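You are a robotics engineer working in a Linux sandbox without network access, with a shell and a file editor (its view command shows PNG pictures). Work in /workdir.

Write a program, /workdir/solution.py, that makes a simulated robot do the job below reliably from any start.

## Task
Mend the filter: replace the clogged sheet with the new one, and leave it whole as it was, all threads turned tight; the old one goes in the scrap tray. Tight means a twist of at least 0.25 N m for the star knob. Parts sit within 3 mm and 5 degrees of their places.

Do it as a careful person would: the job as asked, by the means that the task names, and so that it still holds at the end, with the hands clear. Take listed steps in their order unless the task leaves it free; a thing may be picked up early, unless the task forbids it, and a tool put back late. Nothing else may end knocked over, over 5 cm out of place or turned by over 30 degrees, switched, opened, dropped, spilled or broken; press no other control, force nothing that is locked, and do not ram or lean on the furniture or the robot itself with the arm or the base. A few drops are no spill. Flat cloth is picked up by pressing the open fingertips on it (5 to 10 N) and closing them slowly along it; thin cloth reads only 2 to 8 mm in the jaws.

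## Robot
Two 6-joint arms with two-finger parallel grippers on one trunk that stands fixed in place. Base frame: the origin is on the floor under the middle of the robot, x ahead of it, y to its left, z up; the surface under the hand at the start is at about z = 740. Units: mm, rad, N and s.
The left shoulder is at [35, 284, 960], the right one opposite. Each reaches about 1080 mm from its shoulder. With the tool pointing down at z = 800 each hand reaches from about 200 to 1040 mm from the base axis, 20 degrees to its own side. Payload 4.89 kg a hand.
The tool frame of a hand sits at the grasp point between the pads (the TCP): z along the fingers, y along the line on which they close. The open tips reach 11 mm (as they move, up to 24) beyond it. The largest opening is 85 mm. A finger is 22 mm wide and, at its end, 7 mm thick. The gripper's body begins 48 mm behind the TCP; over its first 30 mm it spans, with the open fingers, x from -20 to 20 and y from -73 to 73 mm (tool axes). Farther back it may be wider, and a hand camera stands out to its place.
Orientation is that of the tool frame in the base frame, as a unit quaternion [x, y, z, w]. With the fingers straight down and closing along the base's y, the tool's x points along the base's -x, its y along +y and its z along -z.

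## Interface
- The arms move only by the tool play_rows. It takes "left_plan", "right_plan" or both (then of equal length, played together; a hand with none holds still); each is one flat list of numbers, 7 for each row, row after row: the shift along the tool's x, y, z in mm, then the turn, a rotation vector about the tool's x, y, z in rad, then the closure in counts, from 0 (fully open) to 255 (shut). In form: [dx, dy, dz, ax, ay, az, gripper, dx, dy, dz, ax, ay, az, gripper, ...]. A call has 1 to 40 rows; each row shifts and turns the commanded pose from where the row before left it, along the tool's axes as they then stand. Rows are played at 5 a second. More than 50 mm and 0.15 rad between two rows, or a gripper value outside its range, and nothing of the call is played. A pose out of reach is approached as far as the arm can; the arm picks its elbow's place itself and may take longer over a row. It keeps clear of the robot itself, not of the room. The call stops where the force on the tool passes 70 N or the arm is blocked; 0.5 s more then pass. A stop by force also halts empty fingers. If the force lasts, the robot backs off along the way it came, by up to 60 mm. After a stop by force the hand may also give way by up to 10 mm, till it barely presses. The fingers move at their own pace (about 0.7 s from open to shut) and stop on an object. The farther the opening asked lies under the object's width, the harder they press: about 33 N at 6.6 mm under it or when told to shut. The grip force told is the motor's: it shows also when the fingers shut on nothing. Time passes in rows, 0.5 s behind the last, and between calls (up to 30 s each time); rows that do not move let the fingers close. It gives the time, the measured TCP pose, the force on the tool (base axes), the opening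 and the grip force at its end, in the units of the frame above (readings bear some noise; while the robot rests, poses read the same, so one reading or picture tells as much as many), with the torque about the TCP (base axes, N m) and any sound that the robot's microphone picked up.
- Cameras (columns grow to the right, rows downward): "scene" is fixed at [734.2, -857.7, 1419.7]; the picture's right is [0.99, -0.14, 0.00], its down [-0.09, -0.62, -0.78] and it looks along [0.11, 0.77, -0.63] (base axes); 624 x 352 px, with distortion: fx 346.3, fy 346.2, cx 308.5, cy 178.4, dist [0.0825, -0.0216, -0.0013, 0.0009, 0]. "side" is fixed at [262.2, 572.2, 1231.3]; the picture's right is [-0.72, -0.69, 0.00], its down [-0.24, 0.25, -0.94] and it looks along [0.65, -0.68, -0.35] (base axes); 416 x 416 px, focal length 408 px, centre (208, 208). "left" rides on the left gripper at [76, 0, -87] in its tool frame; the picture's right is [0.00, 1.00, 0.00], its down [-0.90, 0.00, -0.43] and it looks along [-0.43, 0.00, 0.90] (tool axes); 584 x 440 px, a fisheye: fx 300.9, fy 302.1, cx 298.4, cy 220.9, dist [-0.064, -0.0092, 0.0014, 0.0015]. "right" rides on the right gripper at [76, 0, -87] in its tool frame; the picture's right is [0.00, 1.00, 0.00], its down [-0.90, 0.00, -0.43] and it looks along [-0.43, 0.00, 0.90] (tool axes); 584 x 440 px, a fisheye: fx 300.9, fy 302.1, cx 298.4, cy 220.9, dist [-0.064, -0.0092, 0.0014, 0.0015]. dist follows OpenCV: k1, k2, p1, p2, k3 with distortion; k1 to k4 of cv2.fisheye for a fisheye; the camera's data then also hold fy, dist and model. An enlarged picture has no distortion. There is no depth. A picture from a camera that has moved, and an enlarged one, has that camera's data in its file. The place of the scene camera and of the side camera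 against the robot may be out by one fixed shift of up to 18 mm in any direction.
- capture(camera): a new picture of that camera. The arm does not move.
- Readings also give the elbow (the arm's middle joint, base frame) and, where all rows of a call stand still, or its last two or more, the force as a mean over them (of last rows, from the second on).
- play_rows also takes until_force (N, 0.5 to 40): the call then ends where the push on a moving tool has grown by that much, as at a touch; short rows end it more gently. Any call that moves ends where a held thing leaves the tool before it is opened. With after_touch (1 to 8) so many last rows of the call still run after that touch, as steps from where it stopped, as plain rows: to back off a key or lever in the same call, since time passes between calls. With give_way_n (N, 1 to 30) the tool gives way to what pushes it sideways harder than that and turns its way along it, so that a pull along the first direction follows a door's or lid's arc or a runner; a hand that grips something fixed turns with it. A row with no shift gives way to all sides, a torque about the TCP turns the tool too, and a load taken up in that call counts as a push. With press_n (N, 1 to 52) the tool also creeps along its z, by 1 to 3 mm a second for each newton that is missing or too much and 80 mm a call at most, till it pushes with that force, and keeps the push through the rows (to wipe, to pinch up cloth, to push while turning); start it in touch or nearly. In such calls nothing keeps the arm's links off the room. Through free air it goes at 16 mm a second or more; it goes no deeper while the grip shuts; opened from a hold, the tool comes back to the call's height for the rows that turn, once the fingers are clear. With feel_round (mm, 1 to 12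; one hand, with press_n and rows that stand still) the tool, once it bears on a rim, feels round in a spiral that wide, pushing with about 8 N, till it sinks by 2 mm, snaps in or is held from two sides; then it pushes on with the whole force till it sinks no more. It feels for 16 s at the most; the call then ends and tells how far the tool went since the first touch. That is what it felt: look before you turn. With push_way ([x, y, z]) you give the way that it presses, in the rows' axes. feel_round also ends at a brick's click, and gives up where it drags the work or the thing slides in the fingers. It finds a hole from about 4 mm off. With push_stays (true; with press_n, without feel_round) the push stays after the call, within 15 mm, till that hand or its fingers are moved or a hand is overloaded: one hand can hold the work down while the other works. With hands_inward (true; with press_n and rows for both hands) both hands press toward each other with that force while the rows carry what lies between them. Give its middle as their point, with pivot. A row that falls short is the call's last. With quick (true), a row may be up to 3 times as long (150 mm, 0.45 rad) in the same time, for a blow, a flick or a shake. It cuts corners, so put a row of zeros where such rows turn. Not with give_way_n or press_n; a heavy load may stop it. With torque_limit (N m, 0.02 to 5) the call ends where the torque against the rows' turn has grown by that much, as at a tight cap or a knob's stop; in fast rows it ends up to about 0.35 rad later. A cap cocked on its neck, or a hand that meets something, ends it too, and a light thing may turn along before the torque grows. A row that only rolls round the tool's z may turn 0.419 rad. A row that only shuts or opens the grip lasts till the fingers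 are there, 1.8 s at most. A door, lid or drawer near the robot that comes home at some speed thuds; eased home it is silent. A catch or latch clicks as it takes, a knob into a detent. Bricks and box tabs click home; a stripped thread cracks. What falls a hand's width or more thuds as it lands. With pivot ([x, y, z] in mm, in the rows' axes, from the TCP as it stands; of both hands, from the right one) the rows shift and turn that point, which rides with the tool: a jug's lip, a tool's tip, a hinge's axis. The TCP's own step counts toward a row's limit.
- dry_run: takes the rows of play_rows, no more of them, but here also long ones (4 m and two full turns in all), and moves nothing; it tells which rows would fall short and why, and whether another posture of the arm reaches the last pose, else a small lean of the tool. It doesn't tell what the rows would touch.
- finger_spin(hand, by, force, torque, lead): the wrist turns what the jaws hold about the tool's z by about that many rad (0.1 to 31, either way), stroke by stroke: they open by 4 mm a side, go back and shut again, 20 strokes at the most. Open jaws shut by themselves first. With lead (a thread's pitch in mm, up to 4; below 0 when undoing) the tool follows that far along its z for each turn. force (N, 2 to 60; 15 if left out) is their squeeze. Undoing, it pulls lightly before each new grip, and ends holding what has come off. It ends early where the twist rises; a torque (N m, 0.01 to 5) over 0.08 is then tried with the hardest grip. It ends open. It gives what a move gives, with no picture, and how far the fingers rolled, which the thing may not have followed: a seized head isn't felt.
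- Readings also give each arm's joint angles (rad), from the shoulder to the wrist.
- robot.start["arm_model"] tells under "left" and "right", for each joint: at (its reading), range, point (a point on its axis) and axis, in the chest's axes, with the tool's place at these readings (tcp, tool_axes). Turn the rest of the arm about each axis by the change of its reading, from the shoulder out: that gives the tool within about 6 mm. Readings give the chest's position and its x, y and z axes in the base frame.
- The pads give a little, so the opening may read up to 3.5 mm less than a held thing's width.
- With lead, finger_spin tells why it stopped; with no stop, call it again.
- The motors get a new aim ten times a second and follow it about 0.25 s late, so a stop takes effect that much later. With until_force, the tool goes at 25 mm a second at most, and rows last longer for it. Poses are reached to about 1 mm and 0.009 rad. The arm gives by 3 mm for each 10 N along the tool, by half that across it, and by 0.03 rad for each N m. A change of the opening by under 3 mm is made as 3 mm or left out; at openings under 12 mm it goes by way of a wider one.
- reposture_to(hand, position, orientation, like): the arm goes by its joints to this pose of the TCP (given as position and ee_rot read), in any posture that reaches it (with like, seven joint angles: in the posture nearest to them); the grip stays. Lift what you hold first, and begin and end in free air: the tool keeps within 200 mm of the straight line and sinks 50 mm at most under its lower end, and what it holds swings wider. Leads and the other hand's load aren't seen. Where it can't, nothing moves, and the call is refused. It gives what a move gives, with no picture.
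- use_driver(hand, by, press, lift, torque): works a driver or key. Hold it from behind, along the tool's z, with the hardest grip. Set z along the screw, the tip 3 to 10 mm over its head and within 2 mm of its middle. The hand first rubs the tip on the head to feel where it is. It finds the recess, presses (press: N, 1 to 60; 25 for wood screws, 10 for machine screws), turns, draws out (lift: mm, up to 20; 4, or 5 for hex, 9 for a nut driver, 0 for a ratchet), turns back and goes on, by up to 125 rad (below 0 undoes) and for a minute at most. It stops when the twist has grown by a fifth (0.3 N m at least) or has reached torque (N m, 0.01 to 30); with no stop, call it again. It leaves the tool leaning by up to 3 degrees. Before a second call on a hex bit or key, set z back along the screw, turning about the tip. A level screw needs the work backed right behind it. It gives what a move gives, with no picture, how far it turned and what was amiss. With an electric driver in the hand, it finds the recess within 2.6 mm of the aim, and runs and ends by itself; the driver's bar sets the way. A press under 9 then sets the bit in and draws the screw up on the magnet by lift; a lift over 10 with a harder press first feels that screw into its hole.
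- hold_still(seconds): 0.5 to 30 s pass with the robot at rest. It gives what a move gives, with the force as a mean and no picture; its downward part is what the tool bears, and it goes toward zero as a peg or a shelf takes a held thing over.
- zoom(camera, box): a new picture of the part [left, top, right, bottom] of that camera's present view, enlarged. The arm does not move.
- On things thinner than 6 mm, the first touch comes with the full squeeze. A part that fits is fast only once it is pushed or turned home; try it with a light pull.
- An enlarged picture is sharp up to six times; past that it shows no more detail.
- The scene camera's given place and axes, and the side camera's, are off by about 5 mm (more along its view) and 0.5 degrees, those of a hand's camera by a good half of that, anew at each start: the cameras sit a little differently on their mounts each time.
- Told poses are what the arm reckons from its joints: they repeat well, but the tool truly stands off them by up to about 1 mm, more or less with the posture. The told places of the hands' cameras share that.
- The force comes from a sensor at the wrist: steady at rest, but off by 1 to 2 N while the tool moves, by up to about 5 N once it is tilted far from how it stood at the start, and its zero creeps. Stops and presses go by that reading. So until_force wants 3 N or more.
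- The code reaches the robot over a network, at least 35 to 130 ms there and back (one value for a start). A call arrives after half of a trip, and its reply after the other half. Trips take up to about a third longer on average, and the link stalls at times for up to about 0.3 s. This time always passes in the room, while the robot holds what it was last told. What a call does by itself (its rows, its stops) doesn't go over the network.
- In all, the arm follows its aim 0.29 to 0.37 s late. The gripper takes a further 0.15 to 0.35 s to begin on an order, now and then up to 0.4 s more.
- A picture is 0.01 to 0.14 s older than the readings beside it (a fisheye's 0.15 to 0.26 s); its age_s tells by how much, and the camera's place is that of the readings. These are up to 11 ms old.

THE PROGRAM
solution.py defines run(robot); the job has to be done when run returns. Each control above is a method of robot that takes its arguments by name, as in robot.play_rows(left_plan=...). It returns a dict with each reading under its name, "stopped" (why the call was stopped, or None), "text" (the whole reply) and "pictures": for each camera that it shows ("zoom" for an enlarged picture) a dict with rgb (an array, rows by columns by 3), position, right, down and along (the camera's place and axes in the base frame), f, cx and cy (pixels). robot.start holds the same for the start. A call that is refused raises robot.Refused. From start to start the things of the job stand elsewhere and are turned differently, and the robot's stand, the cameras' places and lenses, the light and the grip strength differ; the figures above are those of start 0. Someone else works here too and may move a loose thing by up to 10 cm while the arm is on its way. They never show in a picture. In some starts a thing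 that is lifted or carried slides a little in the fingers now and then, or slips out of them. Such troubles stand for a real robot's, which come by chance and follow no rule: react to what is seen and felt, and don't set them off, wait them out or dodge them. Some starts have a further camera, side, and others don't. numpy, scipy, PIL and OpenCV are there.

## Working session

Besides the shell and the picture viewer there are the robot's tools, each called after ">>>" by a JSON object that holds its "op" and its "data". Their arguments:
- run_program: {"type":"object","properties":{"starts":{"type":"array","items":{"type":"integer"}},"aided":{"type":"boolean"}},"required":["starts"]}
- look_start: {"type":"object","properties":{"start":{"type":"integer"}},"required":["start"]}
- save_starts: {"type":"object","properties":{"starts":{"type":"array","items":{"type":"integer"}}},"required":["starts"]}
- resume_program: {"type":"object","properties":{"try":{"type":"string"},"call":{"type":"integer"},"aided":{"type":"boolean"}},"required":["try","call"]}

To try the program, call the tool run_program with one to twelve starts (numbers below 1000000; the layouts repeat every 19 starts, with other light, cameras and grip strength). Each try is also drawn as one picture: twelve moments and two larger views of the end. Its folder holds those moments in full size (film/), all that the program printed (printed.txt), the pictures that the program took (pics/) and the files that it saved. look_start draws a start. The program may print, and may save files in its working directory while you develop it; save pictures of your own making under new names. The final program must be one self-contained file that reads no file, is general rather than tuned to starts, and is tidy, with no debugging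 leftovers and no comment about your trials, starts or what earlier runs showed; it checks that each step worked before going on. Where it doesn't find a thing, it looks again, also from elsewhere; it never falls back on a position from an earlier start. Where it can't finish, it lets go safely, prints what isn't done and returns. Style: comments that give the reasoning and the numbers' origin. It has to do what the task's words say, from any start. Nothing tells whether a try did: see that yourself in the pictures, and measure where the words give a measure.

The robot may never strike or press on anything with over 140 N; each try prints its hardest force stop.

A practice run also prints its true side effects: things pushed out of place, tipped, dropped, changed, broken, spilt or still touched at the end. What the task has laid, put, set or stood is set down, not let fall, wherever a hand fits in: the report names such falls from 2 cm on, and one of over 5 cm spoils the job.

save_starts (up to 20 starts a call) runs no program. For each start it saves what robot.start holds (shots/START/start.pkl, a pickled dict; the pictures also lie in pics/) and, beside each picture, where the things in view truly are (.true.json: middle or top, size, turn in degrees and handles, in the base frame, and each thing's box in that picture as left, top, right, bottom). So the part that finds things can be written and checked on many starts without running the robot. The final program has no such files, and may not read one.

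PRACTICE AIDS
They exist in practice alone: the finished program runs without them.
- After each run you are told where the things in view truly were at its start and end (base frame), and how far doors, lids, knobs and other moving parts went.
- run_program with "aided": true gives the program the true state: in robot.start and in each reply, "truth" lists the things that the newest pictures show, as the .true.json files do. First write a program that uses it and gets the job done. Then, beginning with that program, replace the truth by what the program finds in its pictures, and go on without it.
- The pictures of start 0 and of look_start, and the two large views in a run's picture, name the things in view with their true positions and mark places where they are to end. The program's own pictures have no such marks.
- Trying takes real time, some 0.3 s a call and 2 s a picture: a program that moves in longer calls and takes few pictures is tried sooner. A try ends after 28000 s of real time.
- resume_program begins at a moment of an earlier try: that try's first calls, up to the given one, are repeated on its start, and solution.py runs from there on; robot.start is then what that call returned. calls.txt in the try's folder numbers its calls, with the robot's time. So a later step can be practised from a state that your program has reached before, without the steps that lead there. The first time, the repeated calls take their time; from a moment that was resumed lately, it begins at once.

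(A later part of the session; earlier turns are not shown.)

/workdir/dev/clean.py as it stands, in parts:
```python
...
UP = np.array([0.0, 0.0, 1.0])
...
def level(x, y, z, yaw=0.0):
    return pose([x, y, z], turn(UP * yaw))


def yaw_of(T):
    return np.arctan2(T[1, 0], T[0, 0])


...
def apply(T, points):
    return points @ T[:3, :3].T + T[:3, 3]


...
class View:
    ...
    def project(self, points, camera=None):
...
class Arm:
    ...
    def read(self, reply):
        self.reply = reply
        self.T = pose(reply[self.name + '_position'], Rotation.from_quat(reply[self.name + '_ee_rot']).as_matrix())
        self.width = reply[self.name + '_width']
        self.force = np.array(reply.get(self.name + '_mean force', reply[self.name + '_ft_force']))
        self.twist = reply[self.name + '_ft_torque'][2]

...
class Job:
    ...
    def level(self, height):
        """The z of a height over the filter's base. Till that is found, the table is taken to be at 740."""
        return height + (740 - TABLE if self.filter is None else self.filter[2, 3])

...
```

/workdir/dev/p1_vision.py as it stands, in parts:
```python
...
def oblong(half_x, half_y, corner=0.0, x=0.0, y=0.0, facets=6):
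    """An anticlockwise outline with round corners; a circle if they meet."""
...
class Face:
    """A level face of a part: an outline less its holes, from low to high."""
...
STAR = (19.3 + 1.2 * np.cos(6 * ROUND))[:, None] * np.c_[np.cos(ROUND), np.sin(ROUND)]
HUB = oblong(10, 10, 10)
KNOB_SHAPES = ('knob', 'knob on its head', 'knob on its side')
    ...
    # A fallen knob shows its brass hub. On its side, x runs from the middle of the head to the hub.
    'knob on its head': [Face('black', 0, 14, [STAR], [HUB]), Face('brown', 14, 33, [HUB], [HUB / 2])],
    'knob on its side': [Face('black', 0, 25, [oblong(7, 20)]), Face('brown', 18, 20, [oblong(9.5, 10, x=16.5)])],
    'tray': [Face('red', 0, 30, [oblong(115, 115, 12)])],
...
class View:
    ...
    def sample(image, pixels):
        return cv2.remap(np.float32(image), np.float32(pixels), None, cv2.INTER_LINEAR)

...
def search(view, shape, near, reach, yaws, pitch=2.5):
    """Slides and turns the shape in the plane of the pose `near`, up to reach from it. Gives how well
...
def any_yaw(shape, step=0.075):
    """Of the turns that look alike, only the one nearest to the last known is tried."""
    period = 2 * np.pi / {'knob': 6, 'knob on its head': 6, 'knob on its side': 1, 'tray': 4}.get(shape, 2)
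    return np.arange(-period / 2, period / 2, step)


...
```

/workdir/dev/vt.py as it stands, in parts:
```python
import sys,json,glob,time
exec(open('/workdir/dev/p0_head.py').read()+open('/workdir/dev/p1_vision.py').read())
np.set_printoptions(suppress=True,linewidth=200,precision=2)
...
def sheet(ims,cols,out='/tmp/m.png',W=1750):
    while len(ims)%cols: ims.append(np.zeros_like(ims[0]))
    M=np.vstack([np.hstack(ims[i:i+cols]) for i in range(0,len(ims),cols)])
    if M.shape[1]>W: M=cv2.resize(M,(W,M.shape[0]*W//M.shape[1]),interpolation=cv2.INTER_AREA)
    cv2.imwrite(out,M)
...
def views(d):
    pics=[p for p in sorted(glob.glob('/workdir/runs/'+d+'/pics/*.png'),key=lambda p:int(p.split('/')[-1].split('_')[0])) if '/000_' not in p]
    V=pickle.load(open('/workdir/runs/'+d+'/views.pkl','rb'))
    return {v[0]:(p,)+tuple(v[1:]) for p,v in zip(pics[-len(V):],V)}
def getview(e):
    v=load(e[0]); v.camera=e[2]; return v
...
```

```bash
cd /workdir/runs/019_start16; grep -v "search knob" log.txt | awk '/injected drop 1/{p=1} /injected drop 2/{p=0} p' | sed 's/, (\[810.0, -118.0, 833.0\], 0.0, 0)//; s/g[0-9]* until_f=/uf/' | grep -v "still\|capture\|1r \[0. 0. 0. 0. 0. 0.\] g\(0\|80\)" | cut -c1-170 | head -75
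```

```text
** injected drop 1 -150 90 -1.2
          ~ star knob [([674.0, 25.0, 760.0], 244.0, 90)]
  #206 375s l 1r [0. 0. 0. 0. 0. 0.] g117 > [660.0, 39.0, 797.0] q 0.922 F [7.41, -0.96, 2.96] M -0.92 w 45.6 0.0  
  #209 379s l 1r [0. 0. 0. 0. 0. 0.] g255 > [660.0, 39.0, 797.0] q 0.922 F [7.34, -1.0, 3.14] M -0.99 w 0.0 33.8  
== let_go left
  #211 385s l 20r [ 92.35  -0.1  -36.49   0.     0.     0.  ] uf10 > [660.0, 39.4, 896.6] q 0.922 F [7.0, 0.3, 2.6] M -0.85 w 58.9 0.1  
== retrieve left knob
== find_knob left knob
== look_from left 
  #214 390s l 12r [ 56.86 -40.72 -56.15  -0.74  -1.03   1.09] g80 > [669.5, 7.1, 990.0] q 0.412 F [-0.8, -0.8, 0.6] M 0.01 w 58.9 0.1  
    match_knob knob on its side (675.2 34.5 740.3 y-108.7 t0.000) 0.55 truth [([674.0, 25.0, 760.0], 244.0, 90)]
    match_knob knob (772.4 -42.6 817.3 y17.7 t0.000) 0.30 truth [([674.0, 25.0, 760.0], 244.0, 90)]
  #218 398s l 21r [-38.23  21.83  89.7   -0.    -0.     0.38] uf8 > [711.6, 21.5, 899.0] q -0.002 F [-0.9, -0.1, 1.1] M 0.02 w 84.8 0.1  
    match_knob knob on its side (677.5 32.1 740.3 y-116.8 t0.000) 0.53 truth [([674.0, 25.0, 760.0], 244.0, 90)]
== feel_top left  
  #221 404s l 1r [0. 0. 0. 0. 0. 0.] g255 > [711.4, 21.5, 899.1] q -0.002 F [-0.92, 0.14, 1.12] M 0.03 w 0.0 34.0  
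  #222 408s l 15r [35.46 -2.7  64.07  0.    0.    0.  ] uf8 > [677.0, 32.0, 835.2] q 0.002 F [-0.7, -0.2, 1.2] M 0.0 w 0.0 34.0  
  #223 411s l 18r [ 0.07 -0.11 45.    0.    0.    0.  ] uf4 > [676.8, 32.3, 803.6] q 0.002 F [-0.1, 0.3, 1.1] M 0.03 w 0.0 34.0 STOP in row 15 (left hand): the force on t
  #225 413s l 1r [ -0.06   0.09 -40.     0.     0.     0.  ] g255 > [676.8, 32.3, 843.6] q 0.002 F [-0.8, -0.4, -0.2] M -0.02 w 0.0 33.8  
== take left knob 
  #226 415s l 2r [ -0.12   0.18 -77.7    0.     0.     0.  ] g255 > [676.7, 32.3, 920.5] q 0.002 F [-0.2, 0.4, -0.3] M -0.01 w 0.0 33.7  
  #227 416s l 4r [ 0.    0.    0.    0.    0.   -1.43] g255 > [676.9, 32.1, 920.7] q 1.421 F [-0.1, 0.3, 1.0] M -0.01 w 0.0 33.7  
  #228 417s l 1r [-38.56   3.18  -0.55   0.     0.    -0.06] g255 > [693.9, 66.7, 921.8] q 1.429 F [-0.7, -1.1, 0.3] M 0.01 w 0.0 33.7  
  #229 421s l 16r [-0.09  0.35 78.1   0.    0.    0.  ] uf8 > [694.1, 67.1, 843.6] q 1.426 F [-0.7, -0.4, 0.9] M 0.02 w 0.0 34.3  
    match_knob knob on its side (676.2 32.8 744.0 y-107.7 t0.000) 0.55 truth [([674.0, 25.0, 760.0], 244.0, 90)]
== grasp left left knob 
  #233 428s l 9r [38.38  3.3  14.93 -0.01 -0.   -0.16] uf8 > [675.7, 32.7, 828.1] q 1.634 F [-0.7, 0.3, 1.4] M 0.02 w 57.6 0.0  
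  #234 429s l 1r [-0.24 -0.43 -0.6  -0.   -0.   -0.  ] g80 > [675.7, 32.7, 828.1] q 1.642 F [-0.7, 0.6, 1.1] M 0.02 w 57.6 0.0  
  #235 432s l 11r [-0.  -0.  54.4  0.   0.   0. ] uf4 > [676.5, 32.6, 774.5] q 1.642 F [-0.4, 0.3, 0.7] M 0.01 w 57.6 0.0  
          ~ star knob [([673.0, 25.0, 760.0], 246.0, 90)]
  #237 435s l 1r [0. 0. 0. 0. 0. 0.] g255 > [676.5, 32.6, 774.7] q 1.642 F [-0.63, -0.12, 0.77] M 0.02 w 41.3 40.9  
== lift left
          ~ star knob [([673.0, 25.0, 858.0], 246.0, 90)]
  #239 441s l 20r [  0.    0.  -98.3   0.    0.    0. ] uf18 > [675.8, 32.5, 872.7] q 1.642 F [-1.0, -0.1, -0.2] M 0.01 w 41.3 41.0  
== check_hold left
   hold left knob [ 0.   0.  29.7] [  0.    -0.   314.16]
== set_down left 
== carry left 
          ~ star knob [([634.0, -57.0, 858.0], 240.0, 90)]
  #240 442s l 3r [90.41  7.73 -0.3   0.    0.    0.13] g255 > [638.7, -49.6, 873.4] q 1.639 F [-0.8, 0.8, 0.3] M 0.01 w 41.3 41.3  
          ~ star knob [([637.0, -41.0, 858.0], 102.0, 90)]
  #241 444s l 8r [0.   0.   0.   0.   0.   2.38] g255 > [638.7, -49.7, 873.2] q -0.74 F [-0.9, 0.1, 0.2] M 0.02 w 41.3 41.4  
          ~ star knob [([636.0, -41.0, 858.0], 102.0, 90)]
  #242 445s l 1r [-0.01 -0.87  0.2  -0.   -0.    0.  ] g255 > [637.4, -49.9, 873.0] q -0.747 F [-0.9, 0.3, -0.1] M 0.03 w 41.3 41.4  
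== check_hold left
   hold left knob [ 0.   0.  29.7] [  0.    -0.   314.16]
== carry left 
  #243 446s l 1r [-0.24  0.42  0.   -0.   -0.   -0.01] g255 > [637.6, -49.7, 872.7] q -0.738 F [-0.1, 0.2, 0.0] M 0.02 w 41.3 41.5  
          ~ star knob [([636.0, -42.0, 763.0], 102.0, 90)]
  #244 451s l 19r [ 0.11  0.15 94.7   0.    0.    0.  ] uf5.0 > [638.3, -50.2, 777.7] q -0.738 F [-0.4, 0.6, 1.0] M 0.02 w 41.3 41.6  
          ~ star knob [([636.0, -42.0, 760.0], 102.0, 90)]
  #245 452s l 15r [ 0.  0. 30.  0.  0.  0.] uf4 > [638.5, -50.1, 774.7] q -0.738 F [-0.8, -0.2, 1.1] M 0.01 w 41.3 41.4 STOP in row 5 (left hand): the force on the tool c
== release left
          ~ star knob [([636.0, -42.0, 760.0], 103.0, 90)]
  #248 456s l 3r [ -0.02  -0.02 -15.     0.     0.     0.  ] uf8 > [638.1, -50.2, 790.1] q -0.738 F [-0.9, 0.4, 0.4] M -0.02 w 58.9 0.1  
  #249 457s l 1r [ -0.05  -0.07 -45.     0.     0.     0.  ] g80 > [638.2, -49.9, 834.2] q -0.738 F [-1.7, -0.1, 0.3] M -0.02 w 58.9 0.2  
== find_knob left knob
== look_from right 
  #250 458s l 2r [  0.    0.  -87.1   0.    0.    0. ] g80 > [637.9, -49.6, 921.5] q -0.738 F [-1.3, 0.1, -0.1] M 0.0 w 58.9 0.1  
  #251 461s l 11r [ 382.31  269.81 -158.5    -0.     -0.     -1.24] g80 > [498.9, 428.8, 1080.0] q -0.333 F [-1.4, 0.3, -0.2] M 0.03 w 58.9 0.1  
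  #252 462s r 2r [0.   0.   0.   0.   0.   0.69] g255 > [500.3, -429.6, 1080.8] q 0.363 F [0.0, 0.8, 0.1] M 0.0 w 0.0 21.8  
  #253 465s r 9r [ -3.73 403.06  90.28  -0.    -0.    -0.69] g255 > [657.0, -49.3, 990.0] q 0.363 F [0.6, -0.1, 0.1] M -0.02 w 0.0 22.1  
    match_knob knob on its side (638.4 -50.1 740.3 y110.4 t0.000) 0.52 truth [([636.0, -42.0, 760.0], 103.0, 90)]
    match_knob knob (772.4 -50.1 817.3 y-30.1 t0.000) 0.28 truth [([636.0, -42.0, 760.0], 103.0, 90)]
  #257 474s r 19r [-17.25   6.35  90.19   0.    -0.    -0.37] uf8 > [673.0, -40.4, 901.5] q -0.007 F [-0.1, 0.4, 0.7] M 0.02 w 85.1 0.2  
    match_knob knob on its side (636.4 -49.3 740.3 y102.3 t0.000) 0.55 truth [([636.0, -42.0, 760.0], 103.0, 90)]
== feel_top right  
  #260 480s r 1r [0. 0. 0. 0. 0. 0.] g255 > [673.3, -40.7, 900.9] q -0.007 F [0.41, 0.43, 0.14] M 0.03 w 0.0 29.4  
  #261 484s r 16r [37.37  5.56 65.94  0.   -0.   -0.01] uf8 > [636.8, -48.8, 835.1] q -0.003 F [0.6, -0.3, 1.0] M 0.01 w 0.0 29.7  
  #262 488s r 18r [ 0.07  0.11 45.    0.    0.    0.  ] uf4 > [636.8, -48.6, 803.4] q -0.003 F [-0.4, 0.3, 1.4] M 0.01 w 0.0 29.4 STOP in row 16 (right hand): the force o
  #264 490s r 1r [ -0.06  -0.09 -40.     0.     0.     0.  ] g255 > [636.5, -48.9, 843.2] q -0.005 F [-0.2, 1.0, 0.0] M -0.02 w 0.0 30.0  
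  #265 491s r 2r [ -0.12  -0.18 -78.1    0.     0.     0.  ] g255 > [636.7, -48.8, 921.2] q -0.003 F [1.0, 0.7, 0.6] M 0.0 w 0.0 29.3  
  #266 494s r 10r [ 211.45 -342.65 -158.61   -0.      0.      0.38] g255 > [500.8, -430.3, 1080.7] q -0.337 F [0.1, 0.1, -0.1] M 0.0 w 0.0 29.7  
  #267 498s l 12r [-387.85 -308.38  160.06    0.      0.01    1.36] g80 > [645.3, -85.0, 920.0] q -0.82 F [-1.7, 0.6, 1.0] M 0.02 w 58.9 0.1  
  #268 503s l 16r [-1.65  0.37 76.5  -0.   -0.   -0.  ] uf8 > [645.2, -87.1, 843.3] q -0.817 F [-1.3, 0.0, 1.4] M 0.01 w 58.9 0.1  
```

```bash
cd /workdir/runs/019_start16; grep -v "search knob" log.txt | awk '/#268 /{p=1} /injected drop 2/{p=0} p' | sed 's/, (\[810.0, -118.0, 833.0\], 0.0, 0)//; s/g[0-9]* until_f=/uf/' | grep -v "still\|capture\|1r \[0. 0. 0. 0. 0. 0.\] g\(0\|80\)" | cut -c1-160 | head -48
cd /workdir/dev; cat > /tmp/k.py <<'EOF'
exec(open('/workdir/dev/vt.py').read())
V=views('019_start16'); ims=[]
for n,e in V.items():
    t=e[4].get('star knob')
    if t and t[0]['tilt']==90 and len(ims)<6:
        v=getview(e); c=v.project(np.array(t[0]['centre'],float)); 
        im=cv2.getRectSubPix(v.lens['rgb'][:,:,::-1].copy(),(110,110),tuple(map(float,c)))
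        b=[cv2.cvtColor(np.uint8(255*cv2.getRectSubPix(np.float32(v.colours[k]),(110,110),tuple(map(float,c)))),cv2.COLOR_GRAY2BGR) for k in('black','brown')]
        ims.append(cv2.resize(np.vstack([im]+b),None,fx=2.5,fy=2.5,interpolation=cv2.INTER_CUBIC)); print(n)
sheet(ims,6)
EOF
python3 /tmp/k.py
```

```text
  #268 503s l 16r [-1.65  0.37 76.5  -0.   -0.   -0.  ] uf8 > [645.2, -87.1, 843.3] q -0.817 F [-1.3, 0.0, 1.4] M 0.01 w 58.9 0.1  
    match_knob knob on its side (639.7 -50.1 743.8 y111.4 t0.000) 0.52 truth [([636.0, -42.0, 760.0], 103.0, 90)]
== grasp left left knob 
  #271 506s l 2r [  0.12  -0.14 -78.     0.     0.     0.  ] g80 > [645.2, -87.3, 921.1] q -0.819 F [-0.6, 0.6, 0.2] M -0.01 w 58.9 0.1  
  #272 509s l 9r [ 0.    0.    0.    0.    0.   -3.44] g80 > [645.0, -87.4, 921.0] q 2.623 F [-0.6, 0.0, 0.7] M -0.02 w 58.9 0.1  
  #273 510s l 4r [-0.82 -8.74 -0.05  0.04 -0.52  0.14] g80 > [652.6, -82.3, 921.3] q 2.621 F [-4.2, -1.6, 3.3] M -0.33 w 58.9 0.0  
  #274 515s l 20r [49.18  0.39 85.   -0.    0.    0.  ] uf8 > [653.1, -83.0, 822.6] q 2.621 F [-3.6, -1.6, 3.0] M -0.3 w 58.9 0.1  
  #275 516s l 1r [-0.62  0.5  -0.22 -0.    0.   -0.  ] g80 > [652.6, -82.5, 822.4] q 2.621 F [-3.8, -1.9, 2.7] M -0.32 w 58.9 0.0  
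  #276 519s l 11r [ 0.12  0.06 54.29  0.    0.    0.  ] uf4 > [642.8, -58.1, 776.4] q 2.608 F [-4.5, -1.6, 3.3] M -0.37 w 58.9 0.0  
          ~ star knob [([637.0, -41.0, 760.0], 104.0, 90)]
  #278 522s l 1r [0. 0. 0. 0. 0. 0.] g255 > [642.9, -58.3, 776.2] q 2.608 F [-4.39, -1.54, 3.45] M -0.35 w 41.6 41.5  
== lift left
          ~ star knob [([637.0, -41.0, 900.0], 104.0, 90)]
  #280 530s l 29r [ -70.09    0.3  -123.2     0.      0.      0.  ] uf18 > [642.7, -58.5, 916.1] q 2.608 F [-4.0, -1.7, 2.5] M -0.35 w 41.6 41.6  
== check_hold left
   hold left knob [ 8.94  0.   31.26] [ 0. 52.  0.]
== set_down left 
== carry left 
          ~ star knob [([639.0, -52.0, 898.0], 33.0, 7)]
  #281 533s l 12r [-20.54   1.23  -3.97  -0.01   1.57   0.05] g255 > [633.3, -36.9, 915.9] q 2.47 F [7.4, 0.4, -2.0] M -0.84 w 41.6 41.8  
          ~ star knob [([640.0, -52.0, 859.0], 33.0, 7)]
  #282 536s l 8r [-33.51  -0.1   19.61  -0.     0.    -0.  ] uf8 > [633.6, -37.0, 876.8] q 2.471 F [7.1, 0.4, -1.6] M -0.77 w 41.6 41.0  
== check_hold left
   hold left knob [-22.57   0.    28.56] [  -0.   -105.08    0.  ]
== carry left 
  #283 536s l 1r [ 0.3   0.14 -0.04  0.    0.    0.  ] g255 > [633.7, -37.0, 877.1] q 2.471 F [6.8, 0.0, -1.8] M -0.71 w 41.6 41.6  
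          ~ star knob [([640.0, -53.0, 765.0], 33.0, 7)]
  #284 541s l 20r [-82.36  -0.08  47.35   0.     0.     0.  ] uf5.0 > [634.2, -37.7, 782.6] q 2.471 F [7.0, -0.3, -2.2] M -0.75 w 41.3 41.8  
          ~ star knob [([640.0, -53.0, 758.0], 33.0, 7)]
  #285 543s l 15r [-26.01  -0.03  14.95   0.     0.     0.  ] uf4 > [634.1, -37.8, 775.8] q 2.473 F [7.6, -0.5, -0.9] M -0.76 w 41.3 40.9 STOP in row 6 (left ha
== release left
          ~ star knob [([641.0, -52.0, 756.0], 33.0, 0)]
  #288 547s l 3r [13.01  0.   -7.47  0.    0.    0.  ] uf8 > [634.2, -38.0, 790.7] q 2.473 F [6.3, -0.2, -2.1] M -0.69 w 57.9 0.0  
  #289 548s l 1r [ 39.01   0.04 -22.43   0.     0.     0.  ] g80 > [634.3, -38.0, 835.7] q 2.475 F [7.2, 1.1, -1.1] M -0.84 w 57.9 0.0  
== find_knob left knob
== look_from right 
  #290 549s l 2r [ 74.36  -0.15 -42.4    0.     0.     0.  ] g80 > [634.4, -38.1, 921.3] q 2.475 F [6.5, 0.5, -1.7] M -0.74 w 57.9 0.1  
  #291 551s l 7r [0.   0.   0.   0.   0.   2.81] g80 > [634.4, -38.3, 921.6] q -0.333 F [7.2, 0.4, -1.2] M -0.81 w 57.9 0.1  
  #292 554s l 11r [ 161.71  263.77 -374.92   -0.77    0.77   -0.82] g80 > [500.4, 430.6, 1078.9] q -0.339 F [-1.1, 0.3, -0.3] M 0.0 w 57.9 0.0  
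  #293 555s r 2r [0.  0.  0.  0.  0.  0.7] g255 > [501.2, -430.3, 1080.7] q 0.368 F [0.2, 0.4, -0.1] M 0.01 w 0.0 29.5  
  #294 559s r 9r [ -1.85 402.83  90.31  -0.     0.    -0.7 ] g255 > [658.2, -50.0, 992.4] q 0.363 F [-0.4, 0.3, 0.1] M 0.01 w 0.0 29.5  
    match_knob knob (638.4 -50.6 740.3 y88.3 t0.000) 0.76 truth [([641.0, -52.0, 756.0], 33.0, 0)]
    match_knob knob (772.4 -47.6 817.3 y17.7 t0.000) 0.28 truth [([641.0, -52.0, 756.0], 33.0, 0)]
  #298 568s r 18r [-15.85   6.78  85.25   0.     0.    -0.37] uf8 > [673.0, -40.3, 906.7] q -0.003 F [0.5, 0.1, 0.5] M 0.0 w 85.1 0.1  
    match_knob knob (639.9 -52.2 740.3 y92.6 t0.000) 0.79 truth [([641.0, -52.0, 756.0], 33.0, 0)]
== feel_top right  
  #301 574s r 1r [0. 0. 0. 0. 0. 0.] g255 > [673.0, -40.3, 906.8] q -0.003 F [0.23, 0.07, 0.63] M 0.0 w 0.0 33.8  
  #302 578s r 17r [35.11  0.79 74.83  0.   -0.   -0.  ] uf8 > [639.4, -53.1, 832.0] q -0.009 F [0.9, 0.9, 0.0] M 0.0 w 0.0 33.3  
213
217
220
231
256
259
```

View /tmp/m.png

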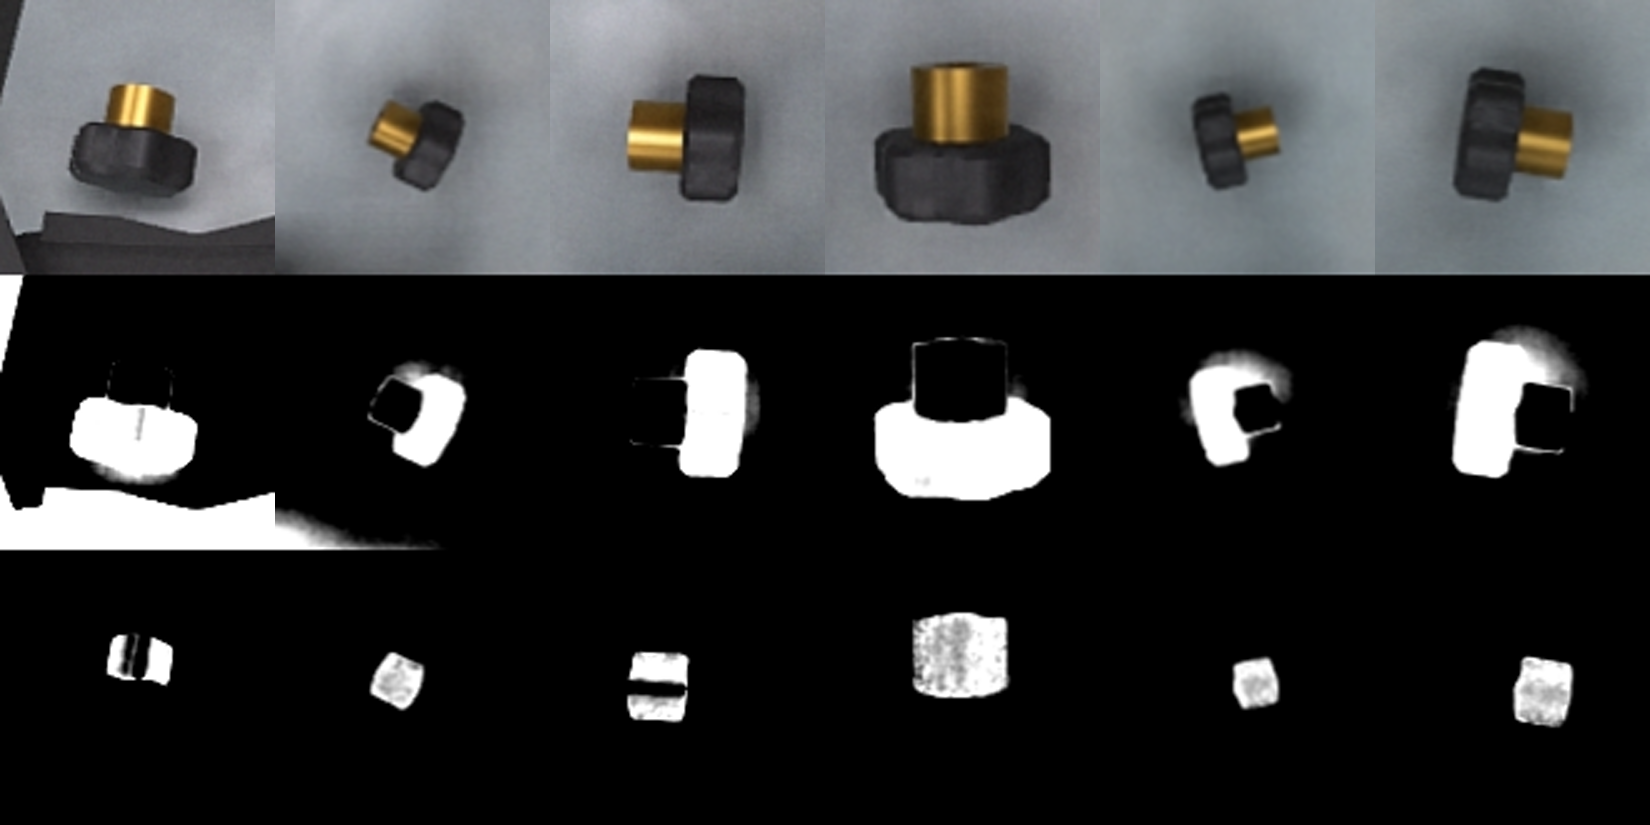

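```bash
cd /workdir/dev; python3 - <<'EOF'
def sub(f, a, b, n=1):
    s=open(f).read(); assert s.count(a)==n, (a, s.count(a)); open(f,'w').write(s.replace(a,b))
f='p1_vision.py'
sub(f,"HUB = oblong(10, 10, 10)","HUB = oblong(11, 11, 11)")
sub(f,"[Face('black', 0, 14, [STAR], [HUB]), Face('brown', 14, 33, [HUB], [HUB / 2])]","[Face('black', 0, 17, [STAR], [HUB]), Face('brown', 17, 33, [HUB], [HUB / 2])]")
sub(f,"[Face('black', 0, 25, [oblong(7, 20)]), Face('brown', 18, 20, [oblong(9.5, 10, x=16.5)])]","[Face('black', 0, 24, [oblong(9, 20, 3)]), Face('brown', 20, 23, [oblong(8, 11, x=17)])]")
EOF
cat > /tmp/k.py <<'EOF'
exec(open('/workdir/dev/vt.py').read())
for run in ['019_start16','017_start16']:
  V=views(run); k=0
  for n,e in V.items():
    t=e[4].get('star knob')
    if not t or t[0]['tilt']<80 or t[0]['centre'][2]>765: continue
    v=getview(e); c=np.array(t[0]['centre'],float); d=norm(c[:2]-v.camera[:2,3])
    if d>200 or v.sample(v.clear,v.project(c)[None,None])[0,0]<1: continue
    k+=1
    if k>9: break
    near=level(c[0],c[1],740.3,0.3); t0=time.time()
    r=[(s,)+search(v,s,near,20,any_yaw(s,0.1),1.5) for s in KNOB_SHAPES]
    b=max(r,key=lambda x:x[1]); cc=apply(b[2],np.array([8,0,20]) if 'side' in b[0] else UP*16)
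    print(n,'h%.0f off%.0f'%(v.camera[2,3]-740,d),[round(float(x[1]),2) for x in r],b[0],(cc-c)[:2],'%.0f'%((np.degrees(yaw_of(b[2]))-t[0]['yaw']-90+180)%360-180),'%.1fs'%(time.time()-t0))
EOF
python3 /tmp/k.py; grep "match_knob" ../runs/018_start16/log.txt | tail -32 | cut -c16-75 | sed 's/ t0.000//; s/truth.*//' | tr '\n' ';'
```

```text
213 h263 off66 [0.45, 0.21, 0.47] knob on its side [-0.37 -0.39] 5 0.9s
217 h340 off84 [0.48, 0.28, 0.59] knob on its side [-0.82  1.04] 5 0.9s
220 h249 off43 [0.47, 0.23, 0.58] knob on its side [-1.1  -0.07] -1 0.9s
231 h193 off32 [0.53, 0.29, 0.59] knob on its side [-0.82  1.04] 5 0.9s
256 h343 off55 [0.39, 0.25, 0.56] knob on its side [ 0.39 -0.93] 3 0.9s
259 h254 off42 [0.4, 0.21, 0.59] knob on its side [-0.71  0.25] -2 0.8s
270 h193 off32 [0.51, 0.27, 0.58] knob on its side [ 0.39 -0.93] 3 0.8s
194 h340 off151 [0.58, 0.51, 0.41] knob [-7.4  8.7] 120 0.8s
199 h203 off55 [0.57, 0.63, 0.41] knob on its head [0. 0.] 120 0.9s
231 h233 off184 [0.3, 0.23, 0.23] knob [ 11.05 -15.42] 121 0.9s
260 h216 off163 [0.21, 0.39, 0.38] knob on its head [1.43 0.44] 64 0.9s
283 h223 off185 [0.26, 0.21, 0.23] knob [ 11.05 -15.42] 121 0.9s
333 h217 off161 [0.52, 0.47, 0.34] knob [  2.45 -18.08] 121 0.9s
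411 h225 off186 [0.26, 0.2, 0.23] knob [ 12.48 -14.98] 116 0.9s
428 h231 off184 [0.31, 0.25, 0.25] knob [ 11.05 -15.42] 121 0.9s
434 h184 off168 [0.35, 0.48, 0.34] knob on its head [1.43 0.44] 121 0.9s
knob (775.0 -50.1 817.3 y-30.1) 0.25 ;knob (810.0 -41.4 740.3 y100.0) 0.35 ;knob (730.4 -28.5 740.3 y103.2) 0.30 ;knob (772.5 -40.1 817.3 y8.1) 0.20 ;knob (751.7 -14.2 740.3 y119.1) 0.30 ;knob (731.0 -83.7 740.3 y103.2) 0.28 ;knob (772.5 -60.1 817.3 y-20.5) 0.22 ;knob (751.5 -78.9 740.3 y119.1) 0.29 ;knob (807.1 181.1 740.3 y55.5) 0.40 ;knob on its side (732.5 -30.1 817.3 y179.9) 0.29 trut;knob (809.0 199.8 740.3 y31.2) 0.26 ;knob (799.7 246.9 740.3 y103.2) 0.33 ;knob on its side (732.5 -60.1 817.3 y179.9) 0.27 trut;knob (803.7 249.4 740.3 y101.9) 0.24 ;knob on its side (1104.6 42.4 740.3 y-94.5) 0.38 trut;knob on its side (735.0 -85.1 817.3 y179.9) 0.27 trut;knob on its side (1083.0 17.0 740.3 y148.5) 0.27 trut;knob (1157.5 45.7 740.3 y84.1) 0.31 ;knob on its side (735.0 -85.1 817.3 y179.9) 0.24 trut;knob on its side (1121.6 63.0 740.3 y-129.3) 0.19 tru;knob (835.5 0.9 740.3 y103.2) 0.33 ;knob on its side (792.5 -80.2 817.3 y-17.7) 0.29 trut;knob on its head (819.7 15.6 740.3 y119.1) 0.11 ;knob on its side (1165.4 -45.2 740.3 y58.3) 0.33 trut;knob on its side (790.0 -25.2 817.3 y-161.0) 0.30 tru;knob on its side (1168.6 -54.2 740.3 y-81.6) 0.23 tru;knob (1111.4 -126.2 740.3 y112.8) 0.29 ;knob on its side (867.5 -60.2 817.3 y179.9) 0.21 trut;knob (1103.2 -118.3 740.3 y94.3) 0.30 ;knob (1078.2 -5.7 740.3 y74.6) 0.32 ;knob (770.0 -77.6 817.3 y27.2) 0.28 ;knob (1077.1 24.2 740.3 y90.4) 0.24 ;
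```

```bash
cd /workdir/dev; cat > /tmp/k.py <<'EOF'
exec(open('/workdir/dev/vt.py').read())
for run in sorted(glob.glob('/workdir/runs/016*'))+glob.glob('/workdir/runs/019*'):
  V=views(run.split('/')[-1]); out=[]
  for n,e in V.items():
    for t in e[4].get('star knob',[]):
      c=np.array(t['centre'],float); d=norm(c[:2]-e[2][:2,3])
      if d>60 or t['tilt']>5 or e[3][2,3]-c[2]<60 or len(out)>=6: continue
      v=getview(e); near=level(c[0],c[1],c[2]-16,0.3)
      r=[search(v,s,near,20,any_yaw(s,0.1),1.5)[0] for s in KNOB_SHAPES]
      out.append('%s%.2f/%.2f/%.2f'%('S' if c[2]>800 else '',*r))
  print(run[-8:],*out)
EOF
python3 /tmp/k.py
```

```text
6_start1 S0.80/0.24/0.26 S0.82/0.24/0.28 S0.73/0.24/0.24 S0.72/0.26/0.27 S0.70/0.22/0.27 S0.82/0.26/0.26
_start10 S0.62/0.25/0.25 S0.78/0.28/0.28 S0.71/0.22/0.23 S0.72/0.23/0.23 S0.61/0.21/0.24 0.80/0.23/0.24
_start11 S0.83/0.24/0.26 S0.82/0.24/0.27 S0.80/0.26/0.25 S0.74/0.27/0.26 S0.69/0.22/0.26 S0.83/0.25/0.25
_start12 S0.81/0.26/0.25 S0.83/0.26/0.28 S0.67/0.22/0.22 S0.77/0.26/0.26 S0.74/0.23/0.27 S0.81/0.25/0.26
_start14 S0.81/0.23/0.25 S0.77/0.23/0.26 S0.61/0.22/0.22 S0.78/0.26/0.26 S0.79/0.25/0.24 S0.80/0.25/0.26
_start15 S0.75/0.25/0.27 S0.82/0.26/0.28 S0.63/0.22/0.23 S0.61/0.25/0.23 S0.78/0.25/0.26 S0.78/0.25/0.26
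6_start2 S0.63/0.18/0.22 S0.80/0.24/0.25 S0.63/0.21/0.22 S0.78/0.26/0.26 S0.78/0.25/0.25 0.76/0.24/0.23
6_start4 S0.69/0.25/0.26 S0.80/0.28/0.28 S0.77/0.25/0.26 S0.70/0.25/0.27 S0.64/0.22/0.25 S0.80/0.25/0.25
6_start5 S0.77/0.27/0.26 S0.80/0.27/0.28 S0.74/0.24/0.23 S0.81/0.25/0.27 S0.79/0.25/0.25 S0.80/0.26/0.27
6_start6 S0.74/0.25/0.27 S0.80/0.28/0.28 S0.80/0.24/0.25 S0.73/0.24/0.26 S0.77/0.24/0.24 S0.77/0.25/0.26
6_start8 S0.83/0.26/0.26 S0.82/0.26/0.27 S0.63/0.21/0.21 S0.77/0.24/0.26 S0.78/0.25/0.25 0.54/0.17/0.21
6_start9 S0.72/0.20/0.24 S0.78/0.22/0.26 S0.71/0.23/0.25 S0.67/0.24/0.27 S0.78/0.24/0.24 S0.78/0.25/0.26
_start16 S0.74/0.26/0.26 S0.80/0.28/0.28 S0.78/0.24/0.23 S0.72/0.26/0.26 S0.81/0.25/0.26 0.81/0.25/0.26
```

```bash
cd /workdir/dev; cat > /tmp/k.py <<'EOF'
exec(open('/workdir/dev/vt.py').read())
ims=[];sc=[]
for run in sorted(glob.glob('/workdir/runs/01[67]*')):
  V=views(run.split('/')[-1])
  for n,e in V.items():
    for t in e[4].get('star knob',[]):
      c=np.array(t['centre'],float); d=norm(c[:2]-e[2][:2,3])
      if d>60 or t['tilt']>5 or e[3][2,3]-c[2]<60 or c[2]>800: continue
      v=getview(e); near=level(c[0],c[1],c[2]-16,0.3)
      r=search(v,'knob',near,20,any_yaw('knob',0.1),1.5)[0]; sc.append(round(float(r),2))
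      if r<0.68: p=v.project(c); ims.append(np.vstack([cv2.getRectSubPix(x,(200,200),tuple(map(float,p))) for x in (v.lens['rgb'][:,:,::-1].copy(),cv2.cvtColor(np.uint8(255*v.colours['black']*v.clear),cv2.COLOR_GRAY2BGR))])); print(run,n,r)
print(sorted(sc)); sheet(ims,len(ims))
EOF
python3 /tmp/k.py
```

```text
/workdir/runs/016_start11 300 0.6473121
/workdir/runs/016_start11 302 0.6465908
/workdir/runs/016_start11 311 0.42997423
/workdir/runs/016_start14 296 0.6192059
/workdir/runs/016_start14 298 0.6186937
/workdir/runs/016_start14 307 0.42416915
/workdir/runs/016_start4 297 0.59163404
/workdir/runs/016_start4 299 0.59011257
/workdir/runs/016_start4 306 0.5889736
/workdir/runs/016_start4 309 0.5871846
/workdir/runs/016_start4 311 0.5864258
/workdir/runs/016_start4 320 0.4204493
/workdir/runs/016_start5 295 0.57779783
/workdir/runs/016_start5 297 0.57874686
/workdir/runs/016_start5 306 0.42732096
/workdir/runs/016_start6 293 0.6052837
/workdir/runs/016_start6 295 0.60598195
/workdir/runs/016_start6 304 0.63513184
/workdir/runs/016_start6 306 0.63605964
/workdir/runs/016_start6 316 0.6495391
/workdir/runs/016_start6 318 0.6499419
/workdir/runs/016_start6 325 0.6592884
/workdir/runs/016_start6 351 0.67873985
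/workdir/runs/016_start6 360 0.51121515
/workdir/runs/016_start8 292 0.5393257
/workdir/runs/016_start8 294 0.5398461
/workdir/runs/016_start8 303 0.3949737
/workdir/runs/016_start9 298 0.41002107
/workdir/runs/016_start9 300 0.4085997
/workdir/runs/016_start9 306 0.4927141
/workdir/runs/016_start9 309 0.48098454
/workdir/runs/016_start9 311 0.48032743
/workdir/runs/016_start9 318 0.48275718
/workdir/runs/016_start9 321 0.46400547
/workdir/runs/016_start9 323 0.46385032
/workdir/runs/016_start9 330 0.51587516
/workdir/runs/016_start9 351 0.5748861
/workdir/runs/016_start9 354 0.55095154
/workdir/runs/016_start9 356 0.5508205
/workdir/runs/016_start9 365 0.37778974
[0.38, 0.39, 0.41, 0.41, 0.42, 0.42, 0.43, 0.43, 0.46, 0.46, 0.48, 0.48, 0.48, 0.49, 0.51, 0.52, 0.54, 0.54, 0.55, 0.55, 0.57, 0.58, 0.58, 0.59, 0.59, 0.59, 0.59, 0.59, 0.61, 0.61, 0.62, 0.62, 0.64, 0.64, 0.65, 0.65, 0.65, 0.65, 0.66, 0.68, 0.68, 0.68, 0.68, 0.68, 0.73, 0.76, 0.76, 0.76, 0.77, 0.77, 0.78, 0.78, 0.79, 0.8, 0.8, 0.8, 0.8, 0.8, 0.8, 0.8, 0.81, 0.81, 0.81, 0.81, 0.82, 0.82, 0.82, 0.82, 0.83, 0.83, 0.83, 0.83, 0.83, 0.83, 0.84, 0.84, 0.84, 0.85]
```

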